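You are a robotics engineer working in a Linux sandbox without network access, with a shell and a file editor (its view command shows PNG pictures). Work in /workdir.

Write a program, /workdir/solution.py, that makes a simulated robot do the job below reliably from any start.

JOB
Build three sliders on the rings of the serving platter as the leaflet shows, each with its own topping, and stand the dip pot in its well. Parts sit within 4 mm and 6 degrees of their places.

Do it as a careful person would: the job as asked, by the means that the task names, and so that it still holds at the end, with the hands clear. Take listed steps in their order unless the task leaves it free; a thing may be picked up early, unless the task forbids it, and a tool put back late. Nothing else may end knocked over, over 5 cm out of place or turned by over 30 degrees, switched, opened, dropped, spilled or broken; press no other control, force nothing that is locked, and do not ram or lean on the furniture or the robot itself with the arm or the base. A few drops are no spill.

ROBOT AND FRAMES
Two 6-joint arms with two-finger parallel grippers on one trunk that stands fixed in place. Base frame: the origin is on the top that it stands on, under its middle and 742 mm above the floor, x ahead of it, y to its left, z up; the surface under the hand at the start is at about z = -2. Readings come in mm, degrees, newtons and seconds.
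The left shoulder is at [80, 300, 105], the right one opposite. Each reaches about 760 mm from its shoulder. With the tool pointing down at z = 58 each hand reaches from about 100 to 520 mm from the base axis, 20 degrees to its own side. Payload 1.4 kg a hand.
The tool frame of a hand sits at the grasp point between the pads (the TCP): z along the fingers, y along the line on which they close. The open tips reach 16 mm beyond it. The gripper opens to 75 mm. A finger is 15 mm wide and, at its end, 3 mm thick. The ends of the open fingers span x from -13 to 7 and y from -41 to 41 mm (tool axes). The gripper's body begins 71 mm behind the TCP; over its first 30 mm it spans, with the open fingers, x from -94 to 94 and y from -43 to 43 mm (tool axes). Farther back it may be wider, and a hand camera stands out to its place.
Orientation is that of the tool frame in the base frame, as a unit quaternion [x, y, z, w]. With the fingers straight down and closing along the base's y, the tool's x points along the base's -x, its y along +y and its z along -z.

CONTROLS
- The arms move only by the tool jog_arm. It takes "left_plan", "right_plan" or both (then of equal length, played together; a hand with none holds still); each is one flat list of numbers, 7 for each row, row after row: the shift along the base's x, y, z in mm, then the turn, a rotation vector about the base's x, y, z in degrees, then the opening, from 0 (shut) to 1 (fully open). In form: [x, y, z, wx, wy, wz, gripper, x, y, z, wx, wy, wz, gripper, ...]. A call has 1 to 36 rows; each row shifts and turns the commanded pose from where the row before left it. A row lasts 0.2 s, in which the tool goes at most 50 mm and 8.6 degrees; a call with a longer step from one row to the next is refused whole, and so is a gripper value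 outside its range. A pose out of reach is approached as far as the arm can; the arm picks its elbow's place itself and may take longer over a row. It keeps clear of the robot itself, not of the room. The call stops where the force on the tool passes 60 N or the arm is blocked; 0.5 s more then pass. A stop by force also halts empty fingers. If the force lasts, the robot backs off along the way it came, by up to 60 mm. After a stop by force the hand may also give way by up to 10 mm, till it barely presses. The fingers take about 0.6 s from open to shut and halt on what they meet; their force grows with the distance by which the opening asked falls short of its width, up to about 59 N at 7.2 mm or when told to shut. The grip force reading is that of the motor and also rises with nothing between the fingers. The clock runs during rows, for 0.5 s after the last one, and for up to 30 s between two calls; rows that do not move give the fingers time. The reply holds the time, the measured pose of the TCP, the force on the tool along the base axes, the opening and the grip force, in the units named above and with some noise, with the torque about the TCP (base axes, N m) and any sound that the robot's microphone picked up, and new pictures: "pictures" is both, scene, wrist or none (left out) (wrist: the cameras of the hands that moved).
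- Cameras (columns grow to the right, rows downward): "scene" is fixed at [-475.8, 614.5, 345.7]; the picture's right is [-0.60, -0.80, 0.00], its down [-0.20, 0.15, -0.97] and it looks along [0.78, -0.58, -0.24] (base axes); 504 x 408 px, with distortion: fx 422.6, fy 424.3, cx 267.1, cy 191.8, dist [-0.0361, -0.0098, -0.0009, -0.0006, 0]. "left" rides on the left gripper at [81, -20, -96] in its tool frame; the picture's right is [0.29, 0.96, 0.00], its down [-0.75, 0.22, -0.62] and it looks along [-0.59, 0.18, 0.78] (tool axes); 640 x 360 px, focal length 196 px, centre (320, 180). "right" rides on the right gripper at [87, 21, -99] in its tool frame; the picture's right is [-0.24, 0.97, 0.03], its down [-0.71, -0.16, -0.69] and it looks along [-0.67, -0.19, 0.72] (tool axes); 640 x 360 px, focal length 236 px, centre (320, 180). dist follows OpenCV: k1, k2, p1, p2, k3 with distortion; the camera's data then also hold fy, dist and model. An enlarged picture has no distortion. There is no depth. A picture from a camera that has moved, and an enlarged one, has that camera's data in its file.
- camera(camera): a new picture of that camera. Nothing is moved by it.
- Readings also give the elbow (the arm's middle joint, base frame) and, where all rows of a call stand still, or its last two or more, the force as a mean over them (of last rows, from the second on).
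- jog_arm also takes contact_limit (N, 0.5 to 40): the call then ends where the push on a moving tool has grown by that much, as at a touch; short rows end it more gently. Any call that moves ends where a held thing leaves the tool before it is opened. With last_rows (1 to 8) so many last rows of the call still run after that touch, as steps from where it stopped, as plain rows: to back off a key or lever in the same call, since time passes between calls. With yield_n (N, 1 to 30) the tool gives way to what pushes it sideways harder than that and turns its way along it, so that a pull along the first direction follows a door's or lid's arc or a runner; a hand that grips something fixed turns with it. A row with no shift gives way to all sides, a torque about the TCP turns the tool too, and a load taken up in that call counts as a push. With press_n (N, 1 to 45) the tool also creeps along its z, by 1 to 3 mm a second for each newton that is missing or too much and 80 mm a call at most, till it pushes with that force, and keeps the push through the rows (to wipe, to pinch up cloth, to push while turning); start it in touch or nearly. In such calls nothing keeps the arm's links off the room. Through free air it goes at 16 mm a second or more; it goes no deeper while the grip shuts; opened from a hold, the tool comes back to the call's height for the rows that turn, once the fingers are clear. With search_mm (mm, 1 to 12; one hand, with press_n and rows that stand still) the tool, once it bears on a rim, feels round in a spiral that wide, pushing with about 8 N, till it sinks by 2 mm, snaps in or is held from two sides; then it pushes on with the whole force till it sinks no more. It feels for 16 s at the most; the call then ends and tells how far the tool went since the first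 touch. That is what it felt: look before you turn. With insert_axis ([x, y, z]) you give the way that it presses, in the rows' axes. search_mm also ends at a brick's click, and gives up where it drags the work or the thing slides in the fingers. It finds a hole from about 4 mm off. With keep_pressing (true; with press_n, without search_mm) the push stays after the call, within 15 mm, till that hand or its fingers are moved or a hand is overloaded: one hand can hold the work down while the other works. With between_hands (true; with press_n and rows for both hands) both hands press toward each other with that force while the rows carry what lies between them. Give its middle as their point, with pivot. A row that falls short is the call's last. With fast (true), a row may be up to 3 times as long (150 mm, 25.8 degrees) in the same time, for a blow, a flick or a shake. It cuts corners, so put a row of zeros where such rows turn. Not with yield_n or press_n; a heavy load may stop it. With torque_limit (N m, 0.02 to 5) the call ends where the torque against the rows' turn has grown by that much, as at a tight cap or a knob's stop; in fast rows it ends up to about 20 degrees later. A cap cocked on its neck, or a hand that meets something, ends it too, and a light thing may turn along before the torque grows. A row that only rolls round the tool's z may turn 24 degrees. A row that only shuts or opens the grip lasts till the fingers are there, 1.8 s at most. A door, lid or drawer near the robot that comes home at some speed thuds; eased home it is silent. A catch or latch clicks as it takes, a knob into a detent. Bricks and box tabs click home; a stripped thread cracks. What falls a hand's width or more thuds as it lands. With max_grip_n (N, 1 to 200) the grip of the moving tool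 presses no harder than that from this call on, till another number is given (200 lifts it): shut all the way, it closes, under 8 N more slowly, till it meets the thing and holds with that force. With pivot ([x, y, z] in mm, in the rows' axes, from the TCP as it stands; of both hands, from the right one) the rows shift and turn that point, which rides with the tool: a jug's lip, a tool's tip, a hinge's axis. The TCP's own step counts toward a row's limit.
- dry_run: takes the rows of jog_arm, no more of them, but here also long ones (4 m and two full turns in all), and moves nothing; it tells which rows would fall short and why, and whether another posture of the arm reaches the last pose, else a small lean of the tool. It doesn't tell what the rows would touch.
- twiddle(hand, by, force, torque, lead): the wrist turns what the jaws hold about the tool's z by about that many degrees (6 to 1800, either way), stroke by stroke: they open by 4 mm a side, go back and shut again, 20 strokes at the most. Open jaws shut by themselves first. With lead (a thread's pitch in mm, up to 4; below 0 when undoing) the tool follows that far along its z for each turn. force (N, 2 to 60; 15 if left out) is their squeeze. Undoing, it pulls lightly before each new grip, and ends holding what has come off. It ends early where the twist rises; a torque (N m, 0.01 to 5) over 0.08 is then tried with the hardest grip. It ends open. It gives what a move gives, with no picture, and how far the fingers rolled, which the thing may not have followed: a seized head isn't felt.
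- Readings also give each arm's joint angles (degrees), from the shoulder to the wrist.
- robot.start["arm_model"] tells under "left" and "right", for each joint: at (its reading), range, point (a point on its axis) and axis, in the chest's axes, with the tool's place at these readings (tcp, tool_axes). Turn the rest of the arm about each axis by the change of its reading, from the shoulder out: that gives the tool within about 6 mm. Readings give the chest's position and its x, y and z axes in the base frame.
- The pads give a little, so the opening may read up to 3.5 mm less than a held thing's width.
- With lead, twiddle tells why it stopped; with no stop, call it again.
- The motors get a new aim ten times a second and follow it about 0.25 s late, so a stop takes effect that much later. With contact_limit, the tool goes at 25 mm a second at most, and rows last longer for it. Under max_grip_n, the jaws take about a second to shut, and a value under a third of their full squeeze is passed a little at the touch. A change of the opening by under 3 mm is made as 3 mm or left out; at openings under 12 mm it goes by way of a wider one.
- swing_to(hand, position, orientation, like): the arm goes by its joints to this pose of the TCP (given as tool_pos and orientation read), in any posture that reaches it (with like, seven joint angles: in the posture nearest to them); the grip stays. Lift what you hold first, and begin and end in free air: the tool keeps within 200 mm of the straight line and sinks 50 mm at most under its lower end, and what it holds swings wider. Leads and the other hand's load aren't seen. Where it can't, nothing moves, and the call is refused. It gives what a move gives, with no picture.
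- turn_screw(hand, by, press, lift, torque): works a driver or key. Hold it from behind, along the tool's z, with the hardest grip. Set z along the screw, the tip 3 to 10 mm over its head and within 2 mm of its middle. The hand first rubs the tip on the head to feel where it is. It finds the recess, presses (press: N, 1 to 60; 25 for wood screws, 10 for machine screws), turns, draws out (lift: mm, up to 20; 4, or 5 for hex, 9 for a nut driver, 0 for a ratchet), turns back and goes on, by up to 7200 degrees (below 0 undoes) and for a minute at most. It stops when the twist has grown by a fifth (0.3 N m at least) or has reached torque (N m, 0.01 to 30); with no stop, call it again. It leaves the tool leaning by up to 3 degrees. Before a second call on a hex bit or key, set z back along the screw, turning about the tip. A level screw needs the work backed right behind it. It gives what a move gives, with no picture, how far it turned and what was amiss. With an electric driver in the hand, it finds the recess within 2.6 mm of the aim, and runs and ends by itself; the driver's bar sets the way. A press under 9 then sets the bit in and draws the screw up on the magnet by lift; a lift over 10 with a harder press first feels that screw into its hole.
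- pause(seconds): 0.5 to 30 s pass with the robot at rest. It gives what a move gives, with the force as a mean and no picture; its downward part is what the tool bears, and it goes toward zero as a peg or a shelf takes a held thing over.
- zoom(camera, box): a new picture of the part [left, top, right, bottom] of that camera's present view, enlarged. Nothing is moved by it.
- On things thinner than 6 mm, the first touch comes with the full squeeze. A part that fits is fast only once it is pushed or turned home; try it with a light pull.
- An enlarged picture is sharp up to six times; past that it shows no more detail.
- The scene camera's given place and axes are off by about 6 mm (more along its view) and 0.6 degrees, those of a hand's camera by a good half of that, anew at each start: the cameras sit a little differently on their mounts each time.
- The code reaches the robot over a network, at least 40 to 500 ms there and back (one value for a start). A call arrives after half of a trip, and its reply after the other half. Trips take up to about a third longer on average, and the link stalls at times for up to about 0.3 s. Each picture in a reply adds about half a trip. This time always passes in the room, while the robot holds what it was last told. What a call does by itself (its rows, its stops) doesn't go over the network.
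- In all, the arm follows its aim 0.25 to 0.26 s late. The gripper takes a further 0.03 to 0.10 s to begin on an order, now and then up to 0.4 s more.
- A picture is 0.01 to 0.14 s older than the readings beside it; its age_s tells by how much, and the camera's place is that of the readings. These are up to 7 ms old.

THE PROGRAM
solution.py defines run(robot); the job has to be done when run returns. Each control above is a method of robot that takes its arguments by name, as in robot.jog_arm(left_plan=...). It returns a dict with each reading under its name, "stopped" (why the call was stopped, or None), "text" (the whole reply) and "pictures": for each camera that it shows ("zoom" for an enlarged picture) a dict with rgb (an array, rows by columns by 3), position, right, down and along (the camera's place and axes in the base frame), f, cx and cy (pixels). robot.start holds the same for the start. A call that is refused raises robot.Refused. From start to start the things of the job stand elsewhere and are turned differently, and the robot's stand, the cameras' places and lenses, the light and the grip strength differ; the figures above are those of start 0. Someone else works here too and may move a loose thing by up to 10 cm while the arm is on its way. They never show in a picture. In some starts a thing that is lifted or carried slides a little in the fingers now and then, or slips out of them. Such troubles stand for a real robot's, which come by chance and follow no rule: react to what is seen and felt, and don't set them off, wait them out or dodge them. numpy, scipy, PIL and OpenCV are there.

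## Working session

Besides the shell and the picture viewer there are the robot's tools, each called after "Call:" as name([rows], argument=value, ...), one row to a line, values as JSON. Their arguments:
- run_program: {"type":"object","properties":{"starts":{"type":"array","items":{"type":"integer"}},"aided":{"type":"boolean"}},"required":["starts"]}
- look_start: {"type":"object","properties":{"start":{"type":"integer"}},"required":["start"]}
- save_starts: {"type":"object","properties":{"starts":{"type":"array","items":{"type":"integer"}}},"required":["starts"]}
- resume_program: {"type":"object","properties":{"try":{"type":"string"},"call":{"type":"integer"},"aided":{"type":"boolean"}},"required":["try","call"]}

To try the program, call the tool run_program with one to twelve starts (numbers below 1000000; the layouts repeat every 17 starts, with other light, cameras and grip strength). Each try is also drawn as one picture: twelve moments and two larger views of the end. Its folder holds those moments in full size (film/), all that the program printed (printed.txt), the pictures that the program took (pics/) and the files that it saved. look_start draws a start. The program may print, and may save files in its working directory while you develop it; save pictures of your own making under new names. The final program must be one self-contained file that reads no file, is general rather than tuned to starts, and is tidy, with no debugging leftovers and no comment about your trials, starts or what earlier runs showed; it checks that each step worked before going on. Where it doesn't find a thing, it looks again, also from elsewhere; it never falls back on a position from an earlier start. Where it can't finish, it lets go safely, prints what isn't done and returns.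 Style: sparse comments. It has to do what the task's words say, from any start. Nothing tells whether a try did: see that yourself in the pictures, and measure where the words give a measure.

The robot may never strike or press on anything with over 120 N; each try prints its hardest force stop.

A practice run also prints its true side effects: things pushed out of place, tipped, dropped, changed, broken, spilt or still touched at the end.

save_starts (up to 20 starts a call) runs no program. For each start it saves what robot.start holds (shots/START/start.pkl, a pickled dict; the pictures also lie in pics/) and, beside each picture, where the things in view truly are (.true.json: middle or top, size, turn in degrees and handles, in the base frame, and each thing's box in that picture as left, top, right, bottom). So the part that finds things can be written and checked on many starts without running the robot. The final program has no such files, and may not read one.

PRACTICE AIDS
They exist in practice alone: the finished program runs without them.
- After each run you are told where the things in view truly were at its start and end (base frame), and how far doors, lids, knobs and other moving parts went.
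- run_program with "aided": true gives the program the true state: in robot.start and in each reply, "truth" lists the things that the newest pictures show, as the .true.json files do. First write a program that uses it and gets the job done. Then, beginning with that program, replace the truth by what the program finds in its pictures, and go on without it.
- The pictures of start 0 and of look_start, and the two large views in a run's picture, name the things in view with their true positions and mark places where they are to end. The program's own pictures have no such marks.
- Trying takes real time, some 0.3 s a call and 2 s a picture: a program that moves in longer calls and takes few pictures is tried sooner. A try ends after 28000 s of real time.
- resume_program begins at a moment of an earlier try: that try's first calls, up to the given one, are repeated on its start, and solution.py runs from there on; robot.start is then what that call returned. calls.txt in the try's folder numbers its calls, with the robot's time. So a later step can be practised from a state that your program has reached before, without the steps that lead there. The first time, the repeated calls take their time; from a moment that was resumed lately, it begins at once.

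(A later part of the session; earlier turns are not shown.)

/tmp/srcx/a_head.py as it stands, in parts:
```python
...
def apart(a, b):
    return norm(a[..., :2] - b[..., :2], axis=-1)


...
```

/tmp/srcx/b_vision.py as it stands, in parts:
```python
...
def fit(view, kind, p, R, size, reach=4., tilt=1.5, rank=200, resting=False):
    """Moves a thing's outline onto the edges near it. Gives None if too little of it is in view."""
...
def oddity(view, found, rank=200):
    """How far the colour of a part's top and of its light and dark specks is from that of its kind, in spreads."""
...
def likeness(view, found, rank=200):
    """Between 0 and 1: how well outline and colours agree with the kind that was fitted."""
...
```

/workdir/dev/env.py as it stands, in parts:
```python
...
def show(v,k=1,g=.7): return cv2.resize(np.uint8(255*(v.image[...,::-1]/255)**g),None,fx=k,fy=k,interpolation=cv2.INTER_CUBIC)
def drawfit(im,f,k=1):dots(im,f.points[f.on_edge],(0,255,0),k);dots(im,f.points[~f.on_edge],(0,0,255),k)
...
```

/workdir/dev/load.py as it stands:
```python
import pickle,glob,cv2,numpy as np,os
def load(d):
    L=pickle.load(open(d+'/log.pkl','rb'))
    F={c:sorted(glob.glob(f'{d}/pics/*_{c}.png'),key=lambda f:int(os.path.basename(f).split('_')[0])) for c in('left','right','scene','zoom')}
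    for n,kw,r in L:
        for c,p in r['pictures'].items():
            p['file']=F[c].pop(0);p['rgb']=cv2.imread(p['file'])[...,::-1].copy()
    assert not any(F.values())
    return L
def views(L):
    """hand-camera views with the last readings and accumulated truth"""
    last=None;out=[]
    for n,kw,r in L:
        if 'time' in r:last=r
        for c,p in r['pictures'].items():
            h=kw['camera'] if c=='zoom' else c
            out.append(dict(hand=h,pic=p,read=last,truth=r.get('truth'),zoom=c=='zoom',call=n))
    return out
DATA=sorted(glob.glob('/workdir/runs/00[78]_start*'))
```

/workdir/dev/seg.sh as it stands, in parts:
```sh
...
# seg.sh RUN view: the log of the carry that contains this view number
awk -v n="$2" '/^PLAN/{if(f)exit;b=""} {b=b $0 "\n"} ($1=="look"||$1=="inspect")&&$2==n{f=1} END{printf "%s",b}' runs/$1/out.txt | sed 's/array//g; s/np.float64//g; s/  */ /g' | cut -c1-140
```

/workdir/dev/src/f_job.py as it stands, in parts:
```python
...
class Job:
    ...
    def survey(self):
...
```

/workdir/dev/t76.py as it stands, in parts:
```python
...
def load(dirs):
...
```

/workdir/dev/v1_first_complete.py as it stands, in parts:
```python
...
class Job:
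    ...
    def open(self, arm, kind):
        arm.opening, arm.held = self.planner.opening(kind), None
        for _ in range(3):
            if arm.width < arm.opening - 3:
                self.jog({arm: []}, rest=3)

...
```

Call:
run_program(starts=[468,469,470,471,472,473,474,475,476,477,478,479], aided=true)

```text
start 468: the program ran to its end; ended at 657 s after 588 calls; force stops 0; side effects: none; picture: runs/046_start468/film.png
truly, at the start (base frame, mm): serving platter middle [312.0, -80.0, 1.0], turned -157.0 degrees; bottom bun middle [297.0, -393.0, 4.0], turned 36.0 degrees; fried patty middle [358.0, 329.0, 3.0], turned -87.0 degrees; tomato slice middle [241.0, 327.0, 1.0], turned 137.0 degrees; sesame top bun middle [384.0, -320.0, 10.0], turned -126.0 degrees; bottom bun middle [252.0, 244.0, 4.0], turned -12.0 degrees; fried patty middle [363.0, 247.0, 3.0], turned -37.0 degrees; onion slice middle [295.0, -475.0, 1.0], turned -41.0 degrees; sesame top bun middle [458.0, 211.0, 10.0], turned 150.0 degrees; bottom bun middle [271.0, 170.0, 4.0], turned -32.0 degrees; fried patty middle [368.0, 165.0, 3.0], turned 13.0 degrees; pineapple slice middle [298.0, -311.0, 1.0], turned 9.0 degrees; sesame top bun middle [399.0, -462.0, 10.0], turned 16.0 degrees; dip pot middle [410.0, -392.0, 14.0], turned 3.0 degrees; white tray middle [348.0, 246.0, -2.0], turned -87.0 degrees; cream tray middle [385.0, -395.0, -2.0], turned -91.0 degrees
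truly, at the end (base frame, mm): serving platter middle [312.0, -80.0, 1.0], turned -157.0 degrees; bottom bun middle [391.0, -10.0, 18.0], turned 100.0 degrees; fried patty middle [299.0, -49.0, 33.0], turned -149.0 degrees; tomato slice middle [388.0, -10.0, 45.0], turned 45.0 degrees; sesame top bun middle [210.0, -90.0, 65.0], turned -66.0 degrees; bottom bun middle [298.0, -48.0, 18.0], turned -63.0 degrees; fried patty middle [210.0, -89.0, 33.0], turned -75.0 degrees; sesame top bun middle [299.0, -49.0, 64.0], turned 97.0 degrees; bottom bun middle [211.0, -89.0, 18.0], turned -70.0 degrees; fried patty middle [391.0, -11.0, 33.0], turned 4.0 degrees; pineapple slice middle [209.0, -90.0, 45.0], turned 64.0 degrees; sesame top bun middle [389.0, -11.0, 64.0], turned 64.0 degrees; dip pot middle [285.0, -139.0, 22.0], turned 95.0 degrees; napkin middle [331.0, 508.0, 17.0], its own corners [[365.0, 556.0, -7.0], [207.0, 517.0, 0.0], [367.0, 440.0, 28.0], [455.0, 471.0, -6.0]], 21% lying open; cream tray middle [385.0, -395.0, -2.0], turned -91.0 degrees; white tray middle [348.0, 246.0, -2.0], turned -87.0 degrees
The platter is complete.

start 469: the program ran to its end; ended at 522 s after 411 calls; force stops 0; side effects: none; picture: runs/046_start469/film.png
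truly, at the start (base frame, mm): serving platter middle [286.0, -49.0, 2.0], turned -19.0 degrees; bottom bun middle [281.0, 330.0, 5.0], turned -122.0 degrees; fried patty middle [366.0, 334.0, 4.0], turned -92.0 degrees; tomato slice middle [237.0, -369.0, 2.0], turned 149.0 degrees; sesame top bun middle [432.0, 209.0, 11.0], turned 111.0 degrees; bottom bun middle [270.0, 258.0, 5.0], turned 98.0 degrees; fried patty middle [362.0, 252.0, 4.0], turned -42.0 degrees; onion slice middle [229.0, -455.0, 2.0], turned -42.0 degrees; sesame top bun middle [353.0, -370.0, 11.0], turned -89.0 degrees; bottom bun middle [261.0, 179.0, 5.0], turned -81.0 degrees; fried patty middle [359.0, 170.0, 4.0], turned 8.0 degrees; pineapple slice middle [236.0, -291.0, 2.0], turned 8.0 degrees; sesame top bun middle [333.0, -475.0, 11.0], turned 55.0 degrees; dip pot middle [339.0, -296.0, 16.0], turned -48.0 degrees; white tray middle [348.0, 252.0, -2.0], turned -92.0 degrees; cream tray middle [320.0, -377.0, -2.0], turned -92.0 degrees
truly, at the end (base frame, mm): serving platter middle [286.0, -49.0, 2.0], turned -19.0 degrees; bottom bun middle [275.0, -83.0, 20.0], turned 139.0 degrees; fried patty middle [176.0, -48.0, 36.0], turned 159.0 degrees; tomato slice middle [176.0, -48.0, 49.0], turned -112.0 degrees; sesame top bun middle [274.0, -82.0, 69.0], turned 53.0 degrees; bottom bun middle [176.0, -48.0, 20.0], turned 32.0 degrees; fried patty middle [373.0, -116.0, 36.0], turned -87.0 degrees; sesame top bun middle [176.0, -47.0, 69.0], turned -9.0 degrees; bottom bun middle [373.0, -116.0, 20.0], turned -109.0 degrees; fried patty middle [274.0, -83.0, 36.0], turned -80.0 degrees; pineapple slice middle [373.0, -116.0, 49.0], turned 86.0 degrees; sesame top bun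 middle [372.0, -116.0, 70.0], turned 169.0 degrees; dip pot middle [352.0, -20.0, 24.0], turned -44.0 degrees; cream tray middle [320.0, -377.0, -2.0], turned -92.0 degrees; napkin middle [351.0, 513.0, 18.0], its own corners [[390.0, 557.0, -7.0], [228.0, 536.0, 1.0], [379.0, 442.0, 28.0], [471.0, 463.0, -5.0]], 21% lying open; white tray middle [348.0, 252.0, -2.0], turned -92.0 degrees
The platter is complete.

start 470: the program ran to its end; ended at 533 s after 448 calls; force stops 0; side effects: none; picture: runs/046_start470/film.png
truly, at the start (base frame, mm): serving platter middle [216.0, 120.0, 7.0], turned -170.0 degrees; bottom bun middle [250.0, 505.0, 10.0], turned -71.0 degrees; fried patty middle [332.0, 509.0, 9.0], turned -89.0 degrees; tomato slice middle [250.0, -224.0, 7.0], turned 125.0 degrees; sesame top bun middle [375.0, -132.0, 15.0], turned -150.0 degrees; bottom bun middle [257.0, 419.0, 10.0], turned -149.0 degrees; fried patty middle [333.0, 428.0, 9.0], turned -39.0 degrees; onion slice middle [282.0, -296.0, 7.0], turned -34.0 degrees; sesame top bun middle [389.0, -201.0, 15.0], turned 6.0 degrees; bottom bun middle [231.0, 357.0, 10.0], turned -92.0 degrees; fried patty middle [334.0, 346.0, 9.0], turned 11.0 degrees; pineapple slice middle [265.0, -134.0, 7.0], turned 16.0 degrees; sesame top bun middle [371.0, -295.0, 15.0], turned -40.0 degrees; dip pot middle [448.0, 367.0, 19.0], turned -150.0 degrees; cream tray middle [361.0, -206.0, 4.0], turned -84.0 degrees; white tray middle [319.0, 427.0, 4.0], turned -89.0 degrees
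truly, at the end (base frame, mm): serving platter middle [216.0, 120.0, 7.0], turned -170.0 degrees; bottom bun middle [211.0, 149.0, 23.0], turned -161.0 degrees; fried patty middle [301.0, 166.0, 36.0], turned -165.0 degrees; tomato slice middle [301.0, 167.0, 48.0], turned 166.0 degrees; sesame top bun middle [120.0, 135.0, 67.0], turned -177.0 degrees; bottom bun middle [121.0, 133.0, 23.0], turned 122.0 degrees; sesame top bun middle [211.0, 149.0, 66.0], turned 60.0 degrees; bottom bun middle [301.0, 165.0, 23.0], turned -160.0 degrees; fried patty middle [121.0, 133.0, 37.0], turned -58.0 degrees; pineapple slice middle [119.0, 134.0, 48.0], turned -11.0 degrees; sesame top bun middle [302.0, 166.0, 65.0], turned 12.0 degrees; dip pot middle [177.0, 71.0, 26.0], turned 139.0 degrees; white tray middle [319.0, 427.0, 4.0], turned -89.0 degrees; cream tray middle [361.0, -206.0, 4.0], turned -84.0 degrees; napkin middle [309.0, 694.0, 24.0], its own corners [[343.0, 742.0, -1.0], [184.0, 704.0, 7.0], [344.0, 626.0, 34.0], [432.0, 656.0, 1.0]], 21% lying open
The platter is complete.

start 471: the program ran to its end; ended at 495 s after 398 calls; force stops 0; side effects: none; picture: runs/046_start471/film.png
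truly, at the start (base frame, mm): serving platter middle [219.0, 63.0, -1.0], turned -179.0 degrees; bottom bun middle [182.0, 366.0, 2.0], turned 171.0 degrees; fried patty middle [295.0, 389.0, 1.0], turned -83.0 degrees; tomato slice middle [266.0, -328.0, -1.0], turned 49.0 degrees; sesame top bun middle [369.0, -219.0, 8.0], turned -72.0 degrees; bottom bun middle [218.0, 307.0, 2.0], turned 128.0 degrees; fried patty middle [306.0, 311.0, 1.0], turned -33.0 degrees; onion slice middle [262.0, -392.0, -1.0], turned -40.0 degrees; sesame top bun middle [366.0, -377.0, 8.0], turned 14.0 degrees; bottom bun middle [190.0, 217.0, 2.0], turned -114.0 degrees; fried patty middle [316.0, 232.0, 1.0], turned 17.0 degrees; pineapple slice middle [261.0, -233.0, -1.0], turned 10.0 degrees; sesame top bun middle [395.0, 280.0, 8.0], turned -72.0 degrees; dip pot middle [375.0, -311.0, 12.0], turned -174.0 degrees; cream tray middle [347.0, -312.0, -4.0], turned -90.0 degrees; white tray middle [292.0, 309.0, -4.0], turned -83.0 degrees
truly, at the end (base frame, mm): serving platter middle [219.0, 63.0, -1.0], turned -179.0 degrees; bottom bun middle [315.0, 96.0, 16.0], turned 67.0 degrees; fried patty middle [315.0, 96.0, 31.0], turned 168.0 degrees; tomato slice middle [315.0, 97.0, 43.0], turned 155.0 degrees; sesame top bun middle [315.0, 96.0, 62.0], turned -80.0 degrees; bottom bun middle [120.0, 92.0, 16.0], turned 43.0 degrees; fried patty middle [121.0, 91.0, 31.0], turned -87.0 degrees; onion slice middle [216.0, 93.0, 43.0], turned 69.0 degrees; sesame top bun middle [120.0, 94.0, 63.0], turned 99.0 degrees; bottom bun middle [217.0, 95.0, 16.0], turned -175.0 degrees; fried patty middle [218.0, 93.0, 31.0], turned 11.0 degrees; pineapple slice middle [120.0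, 92.0, 43.0], turned 44.0 degrees; sesame top bun middle [217.0, 93.0, 62.0], turned -121.0 degrees; dip pot middle [171.0, 17.0, 20.0], turned -142.0 degrees; white tray middle [292.0, 309.0, -4.0], turned -83.0 degrees; cream tray middle [347.0, -312.0, -4.0], turned -90.0 degrees
The platter is complete.

start 472: the program ran to its end; ended at 693 s after 539 calls; force stops 0; side effects: none; picture: runs/046_start472/film.png
truly, at the start (base frame, mm): serving platter middle [274.0, 179.0, 0.0], turned 171.0 degrees; bottom bun middle [255.0, -236.0, 3.0], turned -117.0 degrees; fried patty middle [442.0, 510.0, 2.0], turned -97.0 degrees; tomato slice middle [337.0, 532.0, 0.0], turned -7.0 degrees; sesame top bun middle [361.0, -152.0, 9.0], turned -139.0 degrees; bottom bun middle [322.0, 453.0, 3.0], turned 153.0 degrees; fried patty middle [433.0, 430.0, 2.0], turned -47.0 degrees; onion slice middle [244.0, -306.0, 0.0], turned -48.0 degrees; sesame top bun middle [376.0, -232.0, 9.0], turned 114.0 degrees; bottom bun middle [332.0, 355.0, 3.0], turned 67.0 degrees; fried patty middle [423.0, 350.0, 2.0], turned 3.0 degrees; pineapple slice middle [266.0, -147.0, 0.0], turned 2.0 degrees; sesame top bun middle [503.0, 346.0, 9.0], turned 105.0 degrees; dip pot middle [355.0, -303.0, 13.0], turned 34.0 degrees; cream tray middle [341.0, -238.0, -3.0], turned -98.0 degrees; white tray middle [419.0, 432.0, -3.0], turned -97.0 degrees
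truly, at the end (base frame, mm): serving platter middle [274.0, 179.0, 0.0], turned 171.0 degrees; bottom bun middle [280.0, 211.0, 17.0], turned -97.0 degrees; fried patty middle [375.0, 196.0, 31.0], turned 176.0 degrees; tomato slice middle [375.0, 196.0, 43.0], turned -95.0 degrees; sesame top bun middle [375.0, 196.0, 62.0], turned -115.0 degrees; bottom bun middle [185.0, 225.0, 17.0], turned 125.0 degrees; fried patty middle [280.0, 212.0, 32.0], turned -67.0 degrees; onion slice middle [278.0, 210.0, 44.0], turned 50.0 degrees; sesame top bun middle [279.0, 211.0, 62.0], turned 170.0 degrees; bottom bun middle [375.0, 195.0, 17.0], turned 27.0 degrees; fried patty middle [184.0, 225.0, 32.0], turned -3.0 degrees; pineapple slice middle [184.0, 226.0, 44.0], turned 68.0 degrees; sesame top bun middle [184.0, 227.0, 63.0], turned 100.0 degrees; dip pot middle [220.0, 141.0, 21.0], turned 85.0 degrees; cream tray middle [341.0, -238.0, -3.0], turned -98.0 degrees; white tray middle [419.0, 432.0, -3.0], turned -97.0 degrees
The platter is complete.

start 473: the program ran to its end; ended at 544 s after 407 calls; force stops 0; side effects: none; picture: runs/046_start473/film.png
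truly, at the start (base frame, mm): serving platter middle [344.0, 14.0, 3.0], turned -171.0 degrees; bottom bun middle [297.0, 397.0, 5.0], turned 73.0 degrees; fried patty middle [406.0, 374.0, 4.0], turned -97.0 degrees; tomato slice middle [283.0, -370.0, 2.0], turned 17.0 degrees; sesame top bun middle [388.0, -308.0, 12.0], turned 75.0 degrees; bottom bun middle [300.0, 312.0, 5.0], turned 49.0 degrees; fried patty middle [397.0, 295.0, 4.0], turned -47.0 degrees; onion slice middle [263.0, -457.0, 2.0], turned -46.0 degrees; sesame top bun middle [385.0, -391.0, 12.0], turned -54.0 degrees; bottom bun middle [286.0, 236.0, 5.0], turned -118.0 degrees; fried patty middle [387.0, 215.0, 4.0], turned 3.0 degrees; pineapple slice middle [279.0, -298.0, 3.0], turned 4.0 degrees; sesame top bun middle [379.0, -469.0, 12.0], turned 109.0 degrees; dip pot middle [471.0, 210.0, 16.0], turned 148.0 degrees; white tray middle [382.0, 297.0, -1.0], turned -97.0 degrees; cream tray middle [356.0, -386.0, -1.0], turned -96.0 degrees
truly, at the end (base frame, mm): serving platter middle [344.0, 14.0, 3.0], turned -171.0 degrees; bottom bun middle [339.0, 45.0, 20.0], turned -31.0 degrees; fried patty middle [439.0, 61.0, 36.0], turned -161.0 degrees; sesame top bun middle [337.0, 47.0, 68.0], turned -180.0 degrees; bottom bun middle [439.0, 62.0, 20.0], turned 3.0 degrees; sesame top bun middle [237.0, 30.0, 69.0], turned 46.0 degrees; bottom bun middle [238.0, 31.0, 20.0], turned -159.0 degrees; fried patty middle [339.0, 46.0, 36.0], turned -34.0 degrees; sesame top bun middle [439.0, 63.0, 68.0], turned -148.0 degrees; dip pot middle [300.0, -41.0, 25.0], turned 105.0 degrees; cream tray middle [356.0, -386.0, -1.0], turned -96.0 degrees; white tray middle [382.0, 297.0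, -1.0], turned -97.0 degrees; napkin middle [404.0, 548.0, 19.0], its own corners [[445.0, 591.0, -6.0], [282.0, 576.0, 1.0], [429.0, 477.0, 29.0], [521.0, 494.0, -4.0]], 21% lying open
The platter is complete.

start 474: the program ran to its end; ended at 635 s after 439 calls; force stops 0; side effects: none; picture: runs/046_start474/film.png
truly, at the start (base frame, mm): serving platter middle [285.0, 145.0, 4.0], turned -168.0 degrees; bottom bun middle [240.0, 404.0, 7.0], turned 93.0 degrees; fried patty middle [323.0, 500.0, 6.0], turned -83.0 degrees; tomato slice middle [224.0, 471.0, 4.0], turned -102.0 degrees; sesame top bun middle [418.0, -119.0, 13.0], turned -75.0 degrees; bottom bun middle [304.0, -212.0, 7.0], turned 43.0 degrees; fried patty middle [333.0, 417.0, 6.0], turned -33.0 degrees; onion slice middle [318.0, -304.0, 4.0], turned -33.0 degrees; sesame top bun middle [420.0, -215.0, 13.0], turned -168.0 degrees; bottom bun middle [253.0, 324.0, 7.0], turned 45.0 degrees; fried patty middle [344.0, 334.0, 6.0], turned 17.0 degrees; pineapple slice middle [297.0, -138.0, 4.0], turned 17.0 degrees; sesame top bun middle [422.0, -302.0, 13.0], turned 153.0 degrees; dip pot middle [450.0, 372.0, 17.0], turned 162.0 degrees; cream tray middle [397.0, -210.0, 1.0], turned -83.0 degrees; white tray middle [318.0, 415.0, 1.0], turned -83.0 degrees
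truly, at the end (base frame, mm): serving platter middle [285.0, 145.0, 4.0], turned -168.0 degrees; fried patty middle [377.0, 194.0, 36.0], turned -144.0 degrees; tomato slice middle [376.0, 194.0, 48.0], turned -172.0 degrees; sesame top bun middle [279.0, 177.0, 67.0], turned -74.0 degrees; bottom bun middle [377.0, 195.0, 21.0], turned 42.0 degrees; sesame top bun middle [376.0, 196.0, 67.0], turned -77.0 degrees; white tray middle [318.0, 415.0, 1.0], turned -83.0 degrees; napkin middle [292.0, 671.0, 20.0], its own corners [[324.0, 721.0, -5.0], [167.0, 674.0, 3.0], [331.0, 606.0, 31.0], [418.0, 641.0, -3.0]], 21% lying open; cream tray middle [397.0, -210.0, 1.0], turned -83.0 degrees
The platter is complete.

start 475: the program ran to its end; ended at 453 s after 408 calls; force stops 0; side effects: none; picture: runs/046_start475/film.png
truly, at the start (base frame, mm): serving platter middle [307.0, 63.0, 3.0], turned 9.0 degrees; bottom bun middle [185.0, 473.0, 5.0], turned -85.0 degrees; fried patty middle [304.0, 469.0, 4.0], turned -85.0 degrees; tomato slice middle [251.0, -232.0, 2.0], turned -63.0 degrees; sesame top bun middle [345.0, -149.0, 11.0], turned -88.0 degrees; bottom bun middle [193.0, 391.0, 5.0], turned 131.0 degrees; fried patty middle [311.0, 391.0, 4.0], turned -35.0 degrees; onion slice middle [255.0, -310.0, 2.0], turned -37.0 degrees; sesame top bun middle [396.0, 359.0, 11.0], turned 31.0 degrees; bottom bun middle [228.0, 315.0, 5.0], turned -125.0 degrees; fried patty middle [317.0, 313.0, 4.0], turned 15.0 degrees; sesame top bun middle [373.0, -296.0, 11.0], turned 31.0 degrees; dip pot middle [327.0, -216.0, 15.0], turned 17.0 degrees; cream tray middle [335.0, -228.0, -1.0], turned -87.0 degrees; white tray middle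 [297.0, 390.0, -1.0], turned -85.0 degrees; slider platter leaflet middle [597.0, 81.0, 126.0], turned -86.0 degrees
truly, at the end (base frame, mm): serving platter middle [307.0, 63.0, 3.0], turned 9.0 degrees; bottom bun middle [215.0, 14.0, 20.0], turned 135.0 degrees; fried patty middle [313.0, 31.0, 35.0], turned 160.0 degrees; sesame top bun middle [410.0, 48.0, 67.0], turned -91.0 degrees; bottom bun middle [313.0, 31.0, 20.0], turned 17.0 degrees; fried patty middle [215.0, 15.0, 35.0], turned -109.0 degrees; sesame top bun middle [312.0, 31.0, 66.0], turned -29.0 degrees; bottom bun middle [411.0, 47.0, 20.0], turned 142.0 degrees; fried patty middle [412.0, 47.0, 35.0], turned -95.0 degrees; pineapple slice middle [411.0, 48.0, 47.0], turned 45.0 degrees; sesame top bun middle [214.0, 16.0, 66.0], turned 97.0 degrees; dip pot middle [348.0, 114.0, 24.0], turned 46.0 degrees; white tray middle [297.0, 390.0, -1.0], turned -85.0 degrees; cream tray middle [335.0, -228.0, -1.0], turned -87.0 degrees; napkin middle [291.0, 661.0, 19.0], its own corners [[326.0, 709.0, -6.0], [167.0, 671.0, 2.0], [327.0, 593.0, 29.0], [415.0, 624.0, -4.0]], 21% lying open
The platter is complete.

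start 476: the program ran to its end; ended at 533 s after 417 calls; force stops 0; side effects: none; picture: runs/046_start476/film.png
truly, at the start (base frame, mm): serving platter middle [270.0, 80.0, 6.0], turned -17.0 degrees; bottom bun middle [213.0, 454.0, 9.0], turned -145.0 degrees; fried patty middle [320.0, 460.0, 8.0], turned -84.0 degrees; tomato slice middle [270.0, -280.0, 6.0], turned 22.0 degrees; sesame top bun middle [423.0, 320.0, 14.0], turned 149.0 degrees; bottom bun middle [204.0, 366.0, 9.0], turned 16.0 degrees; fried patty middle [328.0, 382.0, 8.0], turned -34.0 degrees; onion slice middle [308.0, -369.0, 6.0], turned -29.0 degrees; sesame top bun middle [375.0, -274.0, 14.0], turned -150.0 degrees; bottom bun middle [253.0, 291.0, 9.0], turned 72.0 degrees; fried patty middle [336.0, 304.0, 8.0], turned 16.0 degrees; pineapple slice middle [278.0, -215.0, 6.0], turned 21.0 degrees; sesame top bun middle [390.0, -349.0, 14.0], turned -59.0 degrees; dip pot middle [386.0, -179.0, 18.0], turned -52.0 degrees; cream tray middle [376.0, -276.0, 3.0], turned -79.0 degrees; white tray middle [314.0, 381.0, 3.0], turned -84.0 degrees
truly, at the end (base frame, mm): serving platter middle [270.0, 80.0, 6.0], turned -17.0 degrees; bottom bun middle [349.0, 24.0, 22.0], turned 119.0 degrees; fried patty middle [261.0, 53.0, 36.0], turned 164.0 degrees; tomato slice middle [174.0, 77.0, 47.0], turned 48.0 degrees; sesame top bun middle [174.0, 77.0, 64.0], turned 83.0 degrees; bottom bun middle [261.0, 52.0, 22.0], turned -97.0 degrees; fried patty middle [349.0, 25.0, 36.0], turned -94.0 degrees; onion slice middle [261.0, 53.0, 47.0], turned 61.0 degrees; sesame top bun middle [261.0, 53.0, 65.0], turned -94.0 degrees; bottom bun middle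 [174.0, 77.0, 22.0], turned -28.0 degrees; fried patty middle [174.0, 78.0, 36.0], turned -61.0 degrees; pineapple slice middle [349.0, 24.0, 47.0], turned 18.0 degrees; sesame top bun middle [348.0, 24.0, 66.0], turned 2.0 degrees; dip pot middle [326.0, 106.0, 26.0], turned -16.0 degrees; white tray middle [314.0, 381.0, 3.0], turned -84.0 degrees; cream tray middle [376.0, -276.0, 3.0], turned -79.0 degrees
The platter is complete.

start 477: the program ran to its end; ended at 454 s after 418 calls; force stops 0; side effects: none; picture: runs/046_start477/film.png
truly, at the start (base frame, mm): serving platter middle [251.0, 17.0, 2.0], turned -44.0 degrees; bottom bun middle [255.0, 424.0, 5.0], turned 77.0 degrees; fried patty middle [345.0, 416.0, 4.0], turned -91.0 degrees; tomato slice middle [233.0, 242.0, 2.0], turned -155.0 degrees; sesame top bun middle [419.0, 279.0, 11.0], turned 18.0 degrees; bottom bun middle [253.0, 317.0, 5.0], turned 155.0 degrees; fried patty middle [344.0, 337.0, 4.0], turned -41.0 degrees; onion slice middle [254.0, -417.0, 2.0], turned -42.0 degrees; sesame top bun middle [337.0, -340.0, 11.0], turned 169.0 degrees; bottom bun middle [237.0, -343.0, 5.0], turned -175.0 degrees; fried patty middle [342.0, 259.0, 4.0], turned 9.0 degrees; pineapple slice middle [260.0, -259.0, 2.0], turned 8.0 degrees; sesame top bun middle [338.0, -428.0, 11.0], turned -91.0 degrees; dip pot middle [372.0, -265.0, 15.0], turned 100.0 degrees; cream tray middle [341.0, -341.0, -2.0], turned -92.0 degrees; white tray middle [330.0, 338.0, -2.0], turned -91.0 degrees
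truly, at the end (base frame, mm): serving platter middle [251.0, 17.0, 2.0], turned -44.0 degrees; bottom bun middle [156.0, 64.0, 19.0], turned -54.0 degrees; fried patty middle [227.0, -6.0, 34.0], turned 165.0 degrees; tomato slice middle [156.0, 63.0, 47.0], turned -144.0 degrees; sesame top bun middle [228.0, -6.0, 66.0], turned -40.0 degrees; bottom bun middle [227.0, -5.0, 19.0], turned 89.0 degrees; fried patty middle [299.0, -76.0, 34.0], turned -106.0 degrees; onion slice middle [228.0, -6.0, 47.0], turned 52.0 degrees; sesame top bun middle [157.0, 63.0, 66.0], turned -107.0 degrees; bottom bun middle [300.0, -76.0, 19.0], turned -97.0 degrees; fried patty middle [157.0, 63.0, 34.0], turned -61.0 degrees; pineapple slice middle [299.0, -76.0, 47.0], turned 0.0 degrees; sesame top bun middle [299.0, -75.0, 67.0], turned 29.0 degrees; dip pot middle [318.0, 16.0, 23.0], turned 145.0 degrees; white tray middle [330.0, 337.0, -2.0], turned -91.0 degrees; cream tray middle [341.0, -341.0, -2.0], turned -92.0 degrees
The platter is complete.

start 478: the program ran to its end; ended at 545 s after 528 calls; force stops 0; side effects: none; picture: runs/046_start478/film.png
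truly, at the start (base frame, mm): serving platter middle [297.0, -193.0, 3.0], turned -155.0 degrees; bottom bun middle [278.0, 200.0, 6.0], turned 159.0 degrees; fried patty middle [358.0, 218.0, 5.0], turned -88.0 degrees; tomato slice middle [272.0, 129.0, 3.0], turned 36.0 degrees; sesame top bun middle [357.0, -422.0, 11.0], turned 26.0 degrees; bottom bun middle [249.0, -494.0, 6.0], turned 180.0 degrees; fried patty middle [361.0, 134.0, 5.0], turned -38.0 degrees; onion slice middle [278.0, -582.0, 3.0], turned -38.0 degrees; sesame top bun middle [372.0, -520.0, 11.0], turned 52.0 degrees; bottom bun middle [245.0, 46.0, 6.0], turned -113.0 degrees; fried patty middle [363.0, 51.0, 5.0], turned 12.0 degrees; pineapple slice middle [273.0, -415.0, 3.0], turned 12.0 degrees; sesame top bun middle [450.0, 56.0, 11.0], turned 112.0 degrees; dip pot middle [357.0, -586.0, 15.0], turned 94.0 degrees; napkin middle [335.0, 400.0, 19.0], its own corners [[370.0, 447.0, -6.0], [211.0, 411.0, 2.0], [369.0, 332.0, 30.0], [459.0, 361.0, -4.0]], 21% lying open; cream tray middle [365.0, -496.0, 0.0], turned -88.0 degrees
truly, at the end (base frame, mm): serving platter middle [297.0, -193.0, 3.0], turned -155.0 degrees; bottom bun middle [284.0, -165.0, 19.0], turned 129.0 degrees; fried patty middle [369.0, -125.0, 33.0], turned -127.0 degrees; tomato slice middle [371.0, -125.0, 45.0], turned 2.0 degrees; sesame top bun middle [197.0, -206.0, 65.0], turned 60.0 degrees; bottom bun middle [369.0, -125.0, 19.0], turned -126.0 degrees; fried patty middle [284.0, -165.0, 34.0], turned -70.0 degrees; onion slice middle [283.0, -165.0, 45.0], turned 44.0 degrees; sesame top bun middle [284.0, -165.0, 64.0], turned 118.0 degrees; bottom bun middle [196.0, -206.0, 19.0], turned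 -161.0 degrees; fried patty middle [197.0, -205.0, 34.0], turned -33.0 degrees; pineapple slice middle [196.0, -206.0, 46.0], turned 53.0 degrees; sesame top bun middle [369.0, -124.0, 63.0], turned 67.0 degrees; dip pot middle [274.0, -252.0, 23.0], turned 164.0 degrees; napkin middle [335.0, 400.0, 19.0], its own corners [[370.0, 447.0, -6.0], [211.0, 411.0, 2.0], [369.0, 332.0, 30.0], [459.0, 361.0, -4.0]], 21% lying open; cream tray middle [365.0, -496.0, 0.0], turned -88.0 degrees
The platter is complete.

start 479: the program ran to its end; ended at 718 s after 457 calls; force stops 0; side effects: none; picture: runs/046_start479/film.png
truly, at the start (base frame, mm): serving platter middle [344.0, -207.0, 9.0], turned 95.0 degrees; bottom bun middle [262.0, -552.0, 12.0], turned 62.0 degrees; fried patty middle [375.0, 190.0, 11.0], turned -90.0 degrees; tomato slice middle [279.0, 175.0, 8.0], turned -55.0 degrees; sesame top bun middle [349.0, -613.0, 18.0], turned -92.0 degrees; bottom bun middle [265.0, 96.0, 12.0], turned 63.0 degrees; fried patty middle [376.0, 108.0, 11.0], turned -40.0 degrees; onion slice middle [263.0, -622.0, 8.0], turned -38.0 degrees; sesame top bun middle [371.0, -542.0, 18.0], turned 102.0 degrees; bottom bun middle [300.0, 19.0, 12.0], turned -160.0 degrees; fried patty middle [376.0, 26.0, 11.0], turned 10.0 degrees; pineapple slice middle [258.0, -459.0, 9.0], turned 12.0 degrees; sesame top bun middle [463.0, 64.0, 18.0], turned 68.0 degrees; dip pot middle [373.0, -454.0, 22.0], turned 25.0 degrees; napkin middle [351.0, 369.0, 25.0], its own corners [[388.0, 415.0, 0.0], [227.0, 385.0, 8.0], [383.0, 299.0, 35.0], [473.0, 325.0, 2.0]], 21% lying open; cream tray middle [348.0, -538.0, 5.0], turned -88.0 degrees
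truly, at the end (base frame, mm): serving platter middle [344.0, -207.0, 9.0], turned 95.0 degrees; bottom bun middle [383.0, -304.0, 26.0], turned 110.0 degrees; fried patty middle [367.0, -106.0, 41.0], turned -103.0 degrees; tomato slice middle [384.0, -305.0, 54.0], turned -120.0 degrees; sesame top bun middle [368.0, -106.0, 74.0], turned -3.0 degrees; bottom bun middle [367.0, -106.0, 26.0], turned 33.0 degrees; fried patty middle [375.0, -205.0, 41.0], turned -74.0 degrees; onion slice middle [375.0, -205.0, 54.0], turned 45.0 degrees; sesame top bun middle [375.0, -205.0, 73.0], turned 176.0 degrees; bottom bun middle [377.0, -206.0, 26.0], turned 164.0 degrees; fried patty middle [383.0, -305.0, 41.0], turned -46.0 degrees; pineapple slice middle [368.0, -104.0, 54.0], turned 81.0 degrees; sesame top bun middle [382.0, -305.0, 73.0], turned -63.0 degrees; dip pot middle [295.0, -160.0, 30.0], turned 79.0 degrees; napkin middle [351.0, 369.0, 25.0], its own corners [[388.0, 415.0, 0.0], [227.0, 385.0, 8.0], [383.0, 299.0, 35.0], [473.0, 325.0, 2.0]], 21% lying open; cream tray middle [348.0, -538.0, 5.0], turned -88.0 degrees
The platter is complete.
```

```bash
cd /workdir; python3 dev/ev.py runs/046_* | cut -c1-150; python3 dev/t67.py runs/046_* | tail -1; python3 dev/t68.py runs/046_* | tail -1; grep  "!!\|shifted" runs/046_*/out.txt | cut -c15-130
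```

```text
046_start468 | The platter is complete. | plans 21 stock 1 moved 0 found 1 shift 0 !! 5 notseen 0 t 656.5
      bot 2.9 fri 2.1 tom 2.9 ses 1.5 | bot 3.1 fri 1.7 oni 0.8 ses 1.7 | bot 1.4 fri 0.4 pin 1.3 ses 1.3 | dip 1.4
046_start469 | The platter is complete. | plans 13 stock 1 moved 0 found 0 shift 0 !! 0 notseen 0 t 522.3
      bot 0.8 fri 0.8 tom 0.8 ses 0.2 | bot 1.7 fri 1.9 oni 1.1 ses 1.1 | bot 1.0 fri 1.0 pin 1.0 ses 1.9 | dip 1.1
046_start470 | The platter is complete. | plans 15 stock 1 moved 1 found 0 shift 0 !! 0 notseen 0 t 532.8
      bot 0.3 fri 0.7 tom 1.7 ses 1.3 | bot 0.5 fri 0.9 oni 0.5 ses 0.5 | bot 0.6 fri 0.6 pin 1.8 ses 1.6 | dip 1.3
046_start471 | The platter is complete. | plans 13 stock 1 moved 0 found 0 shift 0 !! 0 notseen 0 t 494.8
      bot 0.9 fri 0.9 tom 0.9 ses 0.9 | bot 1.5 fri 1.8 oni 3.0 ses 2.3 | bot 1.6 fri 2.1 pin 1.6 ses 1.4 | dip 0.5
046_start472 | The platter is complete. | plans 18 stock 3 moved 0 found 0 shift 0 !! 1 notseen 0 t 693.2
      bot 0.2 fri 0.9 tom 0.9 ses 0.9 | bot 1.3 fri 2.0 oni 1.0 ses 0.7 | bot 1.9 fri 1.0 pin 1.0 ses 1.8 | dip 1.8
046_start473 | The platter is complete. | plans 13 stock 1 moved 0 found 0 shift 0 !! 0 notseen 0 t 544.1
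      bot 1.2 fri 2.1 tom 1.2 ses 0.8 | bot 2.0 fri 1.0 oni 0.8 ses 1.8 | bot 0.2 fri 1.3 pin 2.1 ses 1.3 | dip 1.1
046_start474 | The platter is complete. | plans 15 stock 1 moved 1 found 0 shift 0 !! 0 notseen 0 t 635.1
      bot 2.9 fri 3.7 tom 3.3 ses 1.5 | bot 0.7 fri 2.7 oni 0.7 ses 0.8 | bot 1.5 fri 2.5 pin 2.1 ses 1.1 | dip 2.1
046_start475 | The platter is complete. | plans 13 stock 1 moved 0 found 0 shift 0 !! 0 notseen 0 t 452.6
      bot 1.7 fri 0.9 tom 0.7 ses 0.5 | bot 0.9 fri 0.9 oni 0.1 ses 0.1 | bot 1.3 fri 2.2 pin 1.9 ses 1.4 | dip 1.8
046_start476 | The platter is complete. | plans 13 stock 1 moved 0 found 0 shift 0 !! 1 notseen 0 t 532.4
      bot 1.2 fri 0.2 tom 1.2 ses 1.2 | bot 0.5 fri 1.5 oni 1.5 ses 1.5 | bot 1.0 fri 0.6 pin 1.0 ses 1.0 | dip 0.7
046_start477 | The platter is complete. | plans 13 stock 1 moved 0 found 0 shift 0 !! 1 notseen 0 t 453.9
      bot 1.4 fri 0.3 tom 0.8 ses 0.3 | bot 2.0 fri 1.5 oni 0.6 ses 0.6 | bot 0.4 fri 1.1 pin 1.1 ses 1.2 | dip 0.9
046_start478 | The platter is complete. | plans 17 stock 1 moved 0 found 1 shift 0 !! 3 notseen 0 t 545.4
      bot 1.1 fri 1.1 tom 1.0 ses 1.2 | bot 0.2 fri 0.2 oni 0.9 ses 0.2 | bot 2.0 fri 0.7 pin 2.0 ses 1.2 | dip 1.8
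046_start479 | The platter is complete. | plans 15 stock 2 moved 0 found 0 shift 0 !! 0 notseen 0 t 717.6
      bot 2.5 fri 2.6 tom 1.6 ses 3.6 | bot 1.9 fri 1.9 oni 1.9 ses 1.9 | bot 2.3 fri 2.3 pin 0.1 ses 2.1 | dip 1.7
[1.14 1.72 2.02 2.37 3.13] [1.24 1.93 2.3  2.9  3.59] [0.78 1.08 1.25 1.46 1.78]
['046/468 3.1bot', '046/469 1.9ses', '046/470 1.8pin', '046/471 3.0oni', '046/472 2.0fri', '046/473 2.1pin', '046/474 3.7fri', '046/475 2.2fri', '046/476 1.5ses', '046/477 2.0bot', '046/478 2.0pin', '046/479 3.6ses']
468/out.txt:   !! doubt bottom bun [204.6 -85.6  11.3]
468/out.txt:   !! stopped in row 2 (right hand): the held thing left the tool; the commanded pose is now the measure
468/out.txt:   !! lift first 10.254380430998982 39.58886354542069
468/out.txt:   !! doubt dip pot [ 282.2 -140.2    5.6]
468/out.txt:   !! doubt bottom bun [207.4 -89.3  11.6]
472/out.txt:   !! lift first 6.939144096909622 12.457373848982904
476/out.txt:   !! lift first 6.809839783928558 11.667898925359495
477/out.txt:   !! lift first 6.512826571977645 13.329162298612786
478/out.txt:   !! doubt bottom bun [ 285.4 -160.    12.7]
478/out.txt:   !! stopped in row 12 (left hand): the held thing left the tool; the commanded pose is now the measure
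478/out.txt:   !! lift first 21.88629651419884 56.255506361041206
```

```bash
cd /workdir; grep "stock\|evidence" runs/046_start47[29]/out.txt | cut -c15-140; for s in 474 479; do echo $s; grep "^PLAN\|placed\|drift" runs/046_start$s/out.txt | sed 's/array//g; s/ cost.*//' | cut -c1-100 | awk '/^PLAN/{printf "\n%s %s %s %s %s %s %s", $2,$3,$4,$5,$(NF-2),$(NF-1),$NF; next}{gsub(/ +/," ");printf "%s",$0}' | cut -c1-130; done
```

```text
472/out.txt:platter evidence [419. 955.]
472/out.txt:stock ['patty'] [-6.4  3.8  1. ] 0.9896073045822432
472/out.txt:platter evidence [ 859. 1327. 1776.]
472/out.txt:stock ['patty'] [-6.   3.9  1. ] 0.9918113593116512
472/out.txt:platter evidence [1030. 1703. 2242.]
472/out.txt:stock [] [-6.4  3.9  1. ] 0.9905596620554149
479/out.txt:platter evidence [ 650.  653.  766. 1227.]
479/out.txt:stock ['dip pot'] [1.1 3.8 1. ] 1.0224323693347859
479/out.txt:platter evidence [ 915.  922. 1104. 1166. 1357. 1979.]
479/out.txt:stock [] [1.6 3.8 1. ] 1.0229030937189794
474

dip pot [49. 45. 10 turn 0
dip pot [49. 45. 10 turn 0 placed dip pot (([ 0.8, 0.4, -0. ]), ([-0.3, 0.3]))
bottom bun [-98. -32. 0 turn 0 placed bottom bun (([-1. , 1.3, -0. ]), ([0.1, 0. ]))
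bottom bun [ 98. 0 turn 30 placed bottom bun (([-1. , -0.1, -0. ]), ([ 0., -0.]))
bottom bun [ 0. 28 turn 10 placed bottom bun (([ 1.2, 0.8, -0. ]), ([0.2, 0.2]))
patty [ 97.5 -32.1 0 turn 0 drift [ 0.1 -0.5 0. ] 1.4 placed patty (([-0.4, 1.3, -0. ]), ([0., 0.]))
patty [ 0.6 -31.6 0 turn 0 drift [0.7 0.5 0. ] 1.6 placed patty (([ 1. , 1.9, -0. ]), ([-0., -0.]))
patty [-98.5 -31.4 16. 0 turn 20 drift [-0.2 -0.1 0. ] 1.0 placed patty (([-0.1, 1.6, -0.1]), ([ 0., -0.]))
tomato [-98. -31.2 30. 0 turn 0 drift [-0.2 -0.3 0. ] 1.0 placed tomato (([-0. , 1.8, -0.1]), ([-0.1, 0. ]))
onion [ 0.5 -31. 28 turn 0 drift [0.7 0.2 0. ] 1.0 placed onion (([ 0.5, -0. , -0. ]), ([ 0.1, -0. ]))
pineapple [ 97.8 -31.3 10 turn 30 drift [-0.1 -0.9 -0. ] 1.5 placed pineapple (([0.7, 1.9, 0. ]), ([0. , 0.2]))
top bun [ 98.3 10 turn -10 drift [ 0.3 -1.1 0. ] 1.3 placed top bun (([1.2, 1.8, 0. ]), ([-0., 0.]))
top bun [ 0.3 28 turn 40 drift [0.4 0.2 0. ] 0.7 placed top bun (([ 0.1, -0.7, -0. ]), ([-0., -0.]))
top bun [-98. -31.1 28 turn -50 placed top bun (([ 35.3, 76.8, -40.3]), ([0.1, 0.1]))
top bun [-98. -31.1 0 turn -10 drift [-0.4 -0.3 -0. ] 1.1 placed top bun (([ 0.7, 0. , -0.1]), ([-0., -0.]))
479

dip pot [49. 45. 10 turn 0 placed dip pot (([ 0.4, -1.3, -0. ]), ([0.4, 0.4]))
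bottom bun [-98. -32. 10 turn 0 placed bottom bun (([0.3, 1.5, 0. ]), ([ 0.2, -0.1]))
bottom bun [ 0. 10 turn 0 placed bottom bun (([-0.9, 0.2, -0. ]), ([ 0.1, -0. ]))
bottom bun [ 98. 10 turn 0 placed bottom bun (([-0.9, 1.4, -0. ]), ([0.2, 0.1]))
patty [-97.8 -31.3 16. 10 turn 10 drift [ 0. -0.1 0. ] 1.0 placed patty (([-0.3, 1.6, -0. ]), ([-0. , 0.1]))
patty [ -0.4 -31.9 28 turn 0 drift [-0.3 -0.1 0. ] 2.5 placed patty (([-0.8, 2.6, 0. ]), ([-0.2, -0.1]))
patty [ -0.4 -31.9 0 turn -10 placed patty (([-0.7, 2. , -0. ]), ([ 0. , -0.1]))
patty [ 97.6 -31.3 20 turn -20 drift [-0. 0. 0.] 0.9 placed patty (([-0.6, 1.6, 0. ]), ([ 0.1, -0. ]))
pineapple [ 97.7 -31.2 0 turn 0 drift [ 0. -0.3 0. ] 0.4 placed pineapple (([-0.1, 0.5, 0. ]), ([-0.1, -0.1]))
tomato [-98.1 -31.2 30. 28 turn 0 drift [-0.2 -0.1 0. ] 1.1 placed tomato (([ 0.4, 1.8, -0. ]), ([-0.2, 0.1]))
onion [ -0.3 -31. 0 turn -10 drift [-0. -0.2 0. ] 1.0 placed onion (([-0.3, 2. , -0. ]), ([-0.1, 0.1]))
top bun [ 98. 10 turn -10 drift [ 0. -0.2 0. ] 1.9 placed top bun (([-1.8, 0.9, 0. ]), ([-0., -0.]))
top bun [ -0.1 10 turn -20 drift [-0. -0.1 0. ] 1.1 placed top bun (([-0.1, 2. , 0. ]), ([0., 0.]))
top bun [-97.8 -31.1 28 turn 0 placed top bun (([220.7, 80.6, -40.9]), ([ 0.1, -0.1]))
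top bun [-97.8 -31.1 0 turn 80 drift [-0.1 -0.2 0. ] 1.7 placed top bun (([ 0.2, 2.6, -0. ]), ([-0.1, -0. ]))
```

```bash
cd /workdir; export OMP_NUM_THREADS=1 OPENBLAS_NUM_THREADS=1; cat > dev/t82.py <<'EOF'
# votes in the survey of a run, and the fits of one kind in every view
from env import *
d,kind=sys.argv[1:3];L=pickle.load(open(d+'/log.pkl','rb'))[:60]
F={c:sorted(glob.glob(f'{d}/pics/*_{c}.png'),key=lambda f:int(os.path.basename(f).split('_')[0])) for c in('left','right','scene','zoom')}
for n,kw,r in L:
    for c,p in r['pictures'].items():p['rgb']=cv2.imread(F[c].pop(0))[...,::-1].copy()
class Rb:
    start=L[0][2];i=0
    def __getattr__(s,n):
        def f(**kw):
            s.i+=1;assert L[s.i][0]==n;return L[s.i][2]
        return f
import io,contextlib
job=Job(Rb())
with contextlib.redirect_stdout(io.StringIO()):job.survey()
S=job.scene;ims=[]
for t,v in S.votes.items():
    if v[kind]>0.05:print(t.p,{k[:3]:round(float(x),2) for k,x in v.items() if x>0.05})
for part in S.parts:
    if part.kind==kind and min(S.votes.items(),key=lambda tv:apart(tv[0].p,part.p))[1][kind]<float(sys.argv[3]):
        for i,v in enumerate(S.views):
            f=fit(v,kind,part.p,part.R,S.size,12.,3.)
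            if f and f.shown>.5:
                print(part.p[:2],i,v.arm.name,'dist %.0f match %.2f shown %.2f odd %.1f like %.2f'%(norm(f.p-v.p),f.match,f.shown,oddity(v,f),likeness(v,f)))
                im=show(v,3);drawfit(im,f,3);ims.append(cv2.getRectSubPix(im,(240,240),tuple(map(float,f.points.mean(0)*3))))
ims+=[ims[0]*0]*(-len(ims)%6);cv2.imwrite('/workdir/dev/m1.png',np.vstack([np.hstack(ims[i:i+6]) for i in range(0,len(ims),6)]))
EOF
python3 dev/t82.py runs/046_start479 "dip pot" 99; cp dev/m1.png dev/m2.png; python3 dev/t82.py runs/046_start472 patty 1.5
```

```text
[ 383.49 -450.67    6.44] {'dip': 1.14, 'top': 0.31}
[ 384.19 -451.35] 3 right dist 280 match 0.79 shown 0.81 odd 1.7 like 0.87
[ 384.19 -451.35] 6 left dist 770 match 0.91 shown 1.00 odd 8.9 like 0.00
[ 384.19 -451.35] 8 left dist 683 match 0.91 shown 1.00 odd 7.8 like 0.02
[ 384.19 -451.35] 11 left dist 646 match 0.91 shown 1.00 odd 7.4 like 0.03
[ 384.19 -451.35] 13 right dist 350 match 0.92 shown 1.00 odd 2.3 like 0.97
[283.73 212.39  10.15] {'bot': 0.21, 'pat': 0.69, 'oni': 0.19, 'top': 1.08, 'rin': 5.99}
[379.54 197.71  10.13] {'dip': 0.24, 'bot': 0.26, 'pat': 0.81, 'oni': 0.17, 'top': 1.35, 'rin': 8.1}
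[188.06 227.    10.16] {'bot': 0.5, 'pat': 0.43, 'oni': 0.11, 'top': 0.27, 'rin': 5.08}
[ 358.64 -302.29   -3.76] {'dip': 5.03, 'pat': 0.25}
[427.84 352.42  -3.73] {'dip': 0.14, 'pat': 4.3, 'tom': 1.28, 'oni': 0.38, 'top': 0.1}
[436.91 431.95  -3.76] {'pat': 2.4, 'tom': 0.85, 'oni': 0.62, 'top': 0.15}
[445.89 511.39  -3.77] {'pat': 0.89, 'tom': 0.27, 'oni': 0.32}
[446.99 512.66] 0 left dist 359 match 0.97 shown 1.00 odd 2.8 like 0.91
[446.99 512.66] 7 right dist 912 match 1.00 shown 1.00 odd 9.4 like 0.01
[446.99 512.66] 8 left dist 458 match 0.93 shown 1.00 odd 2.2 like 0.98
[446.99 512.66] 9 right dist 816 match 1.00 shown 1.00 odd 7.6 like 0.03
[446.99 512.66] 10 left dist 446 match 1.00 shown 1.00 odd 5.8 like 0.13
[446.99 512.66] 14 right dist 790 match 1.00 shown 1.00 odd 9.4 like 0.01
[446.99 512.66] 17 left dist 413 match 0.93 shown 1.00 odd 2.3 like 0.98
[446.99 512.66] 18 left dist 407 match 1.00 shown 1.00 odd 4.6 like 0.36
[446.99 512.66] 19 right dist 742 match 1.00 shown 1.00 odd 8.8 like 0.01
```

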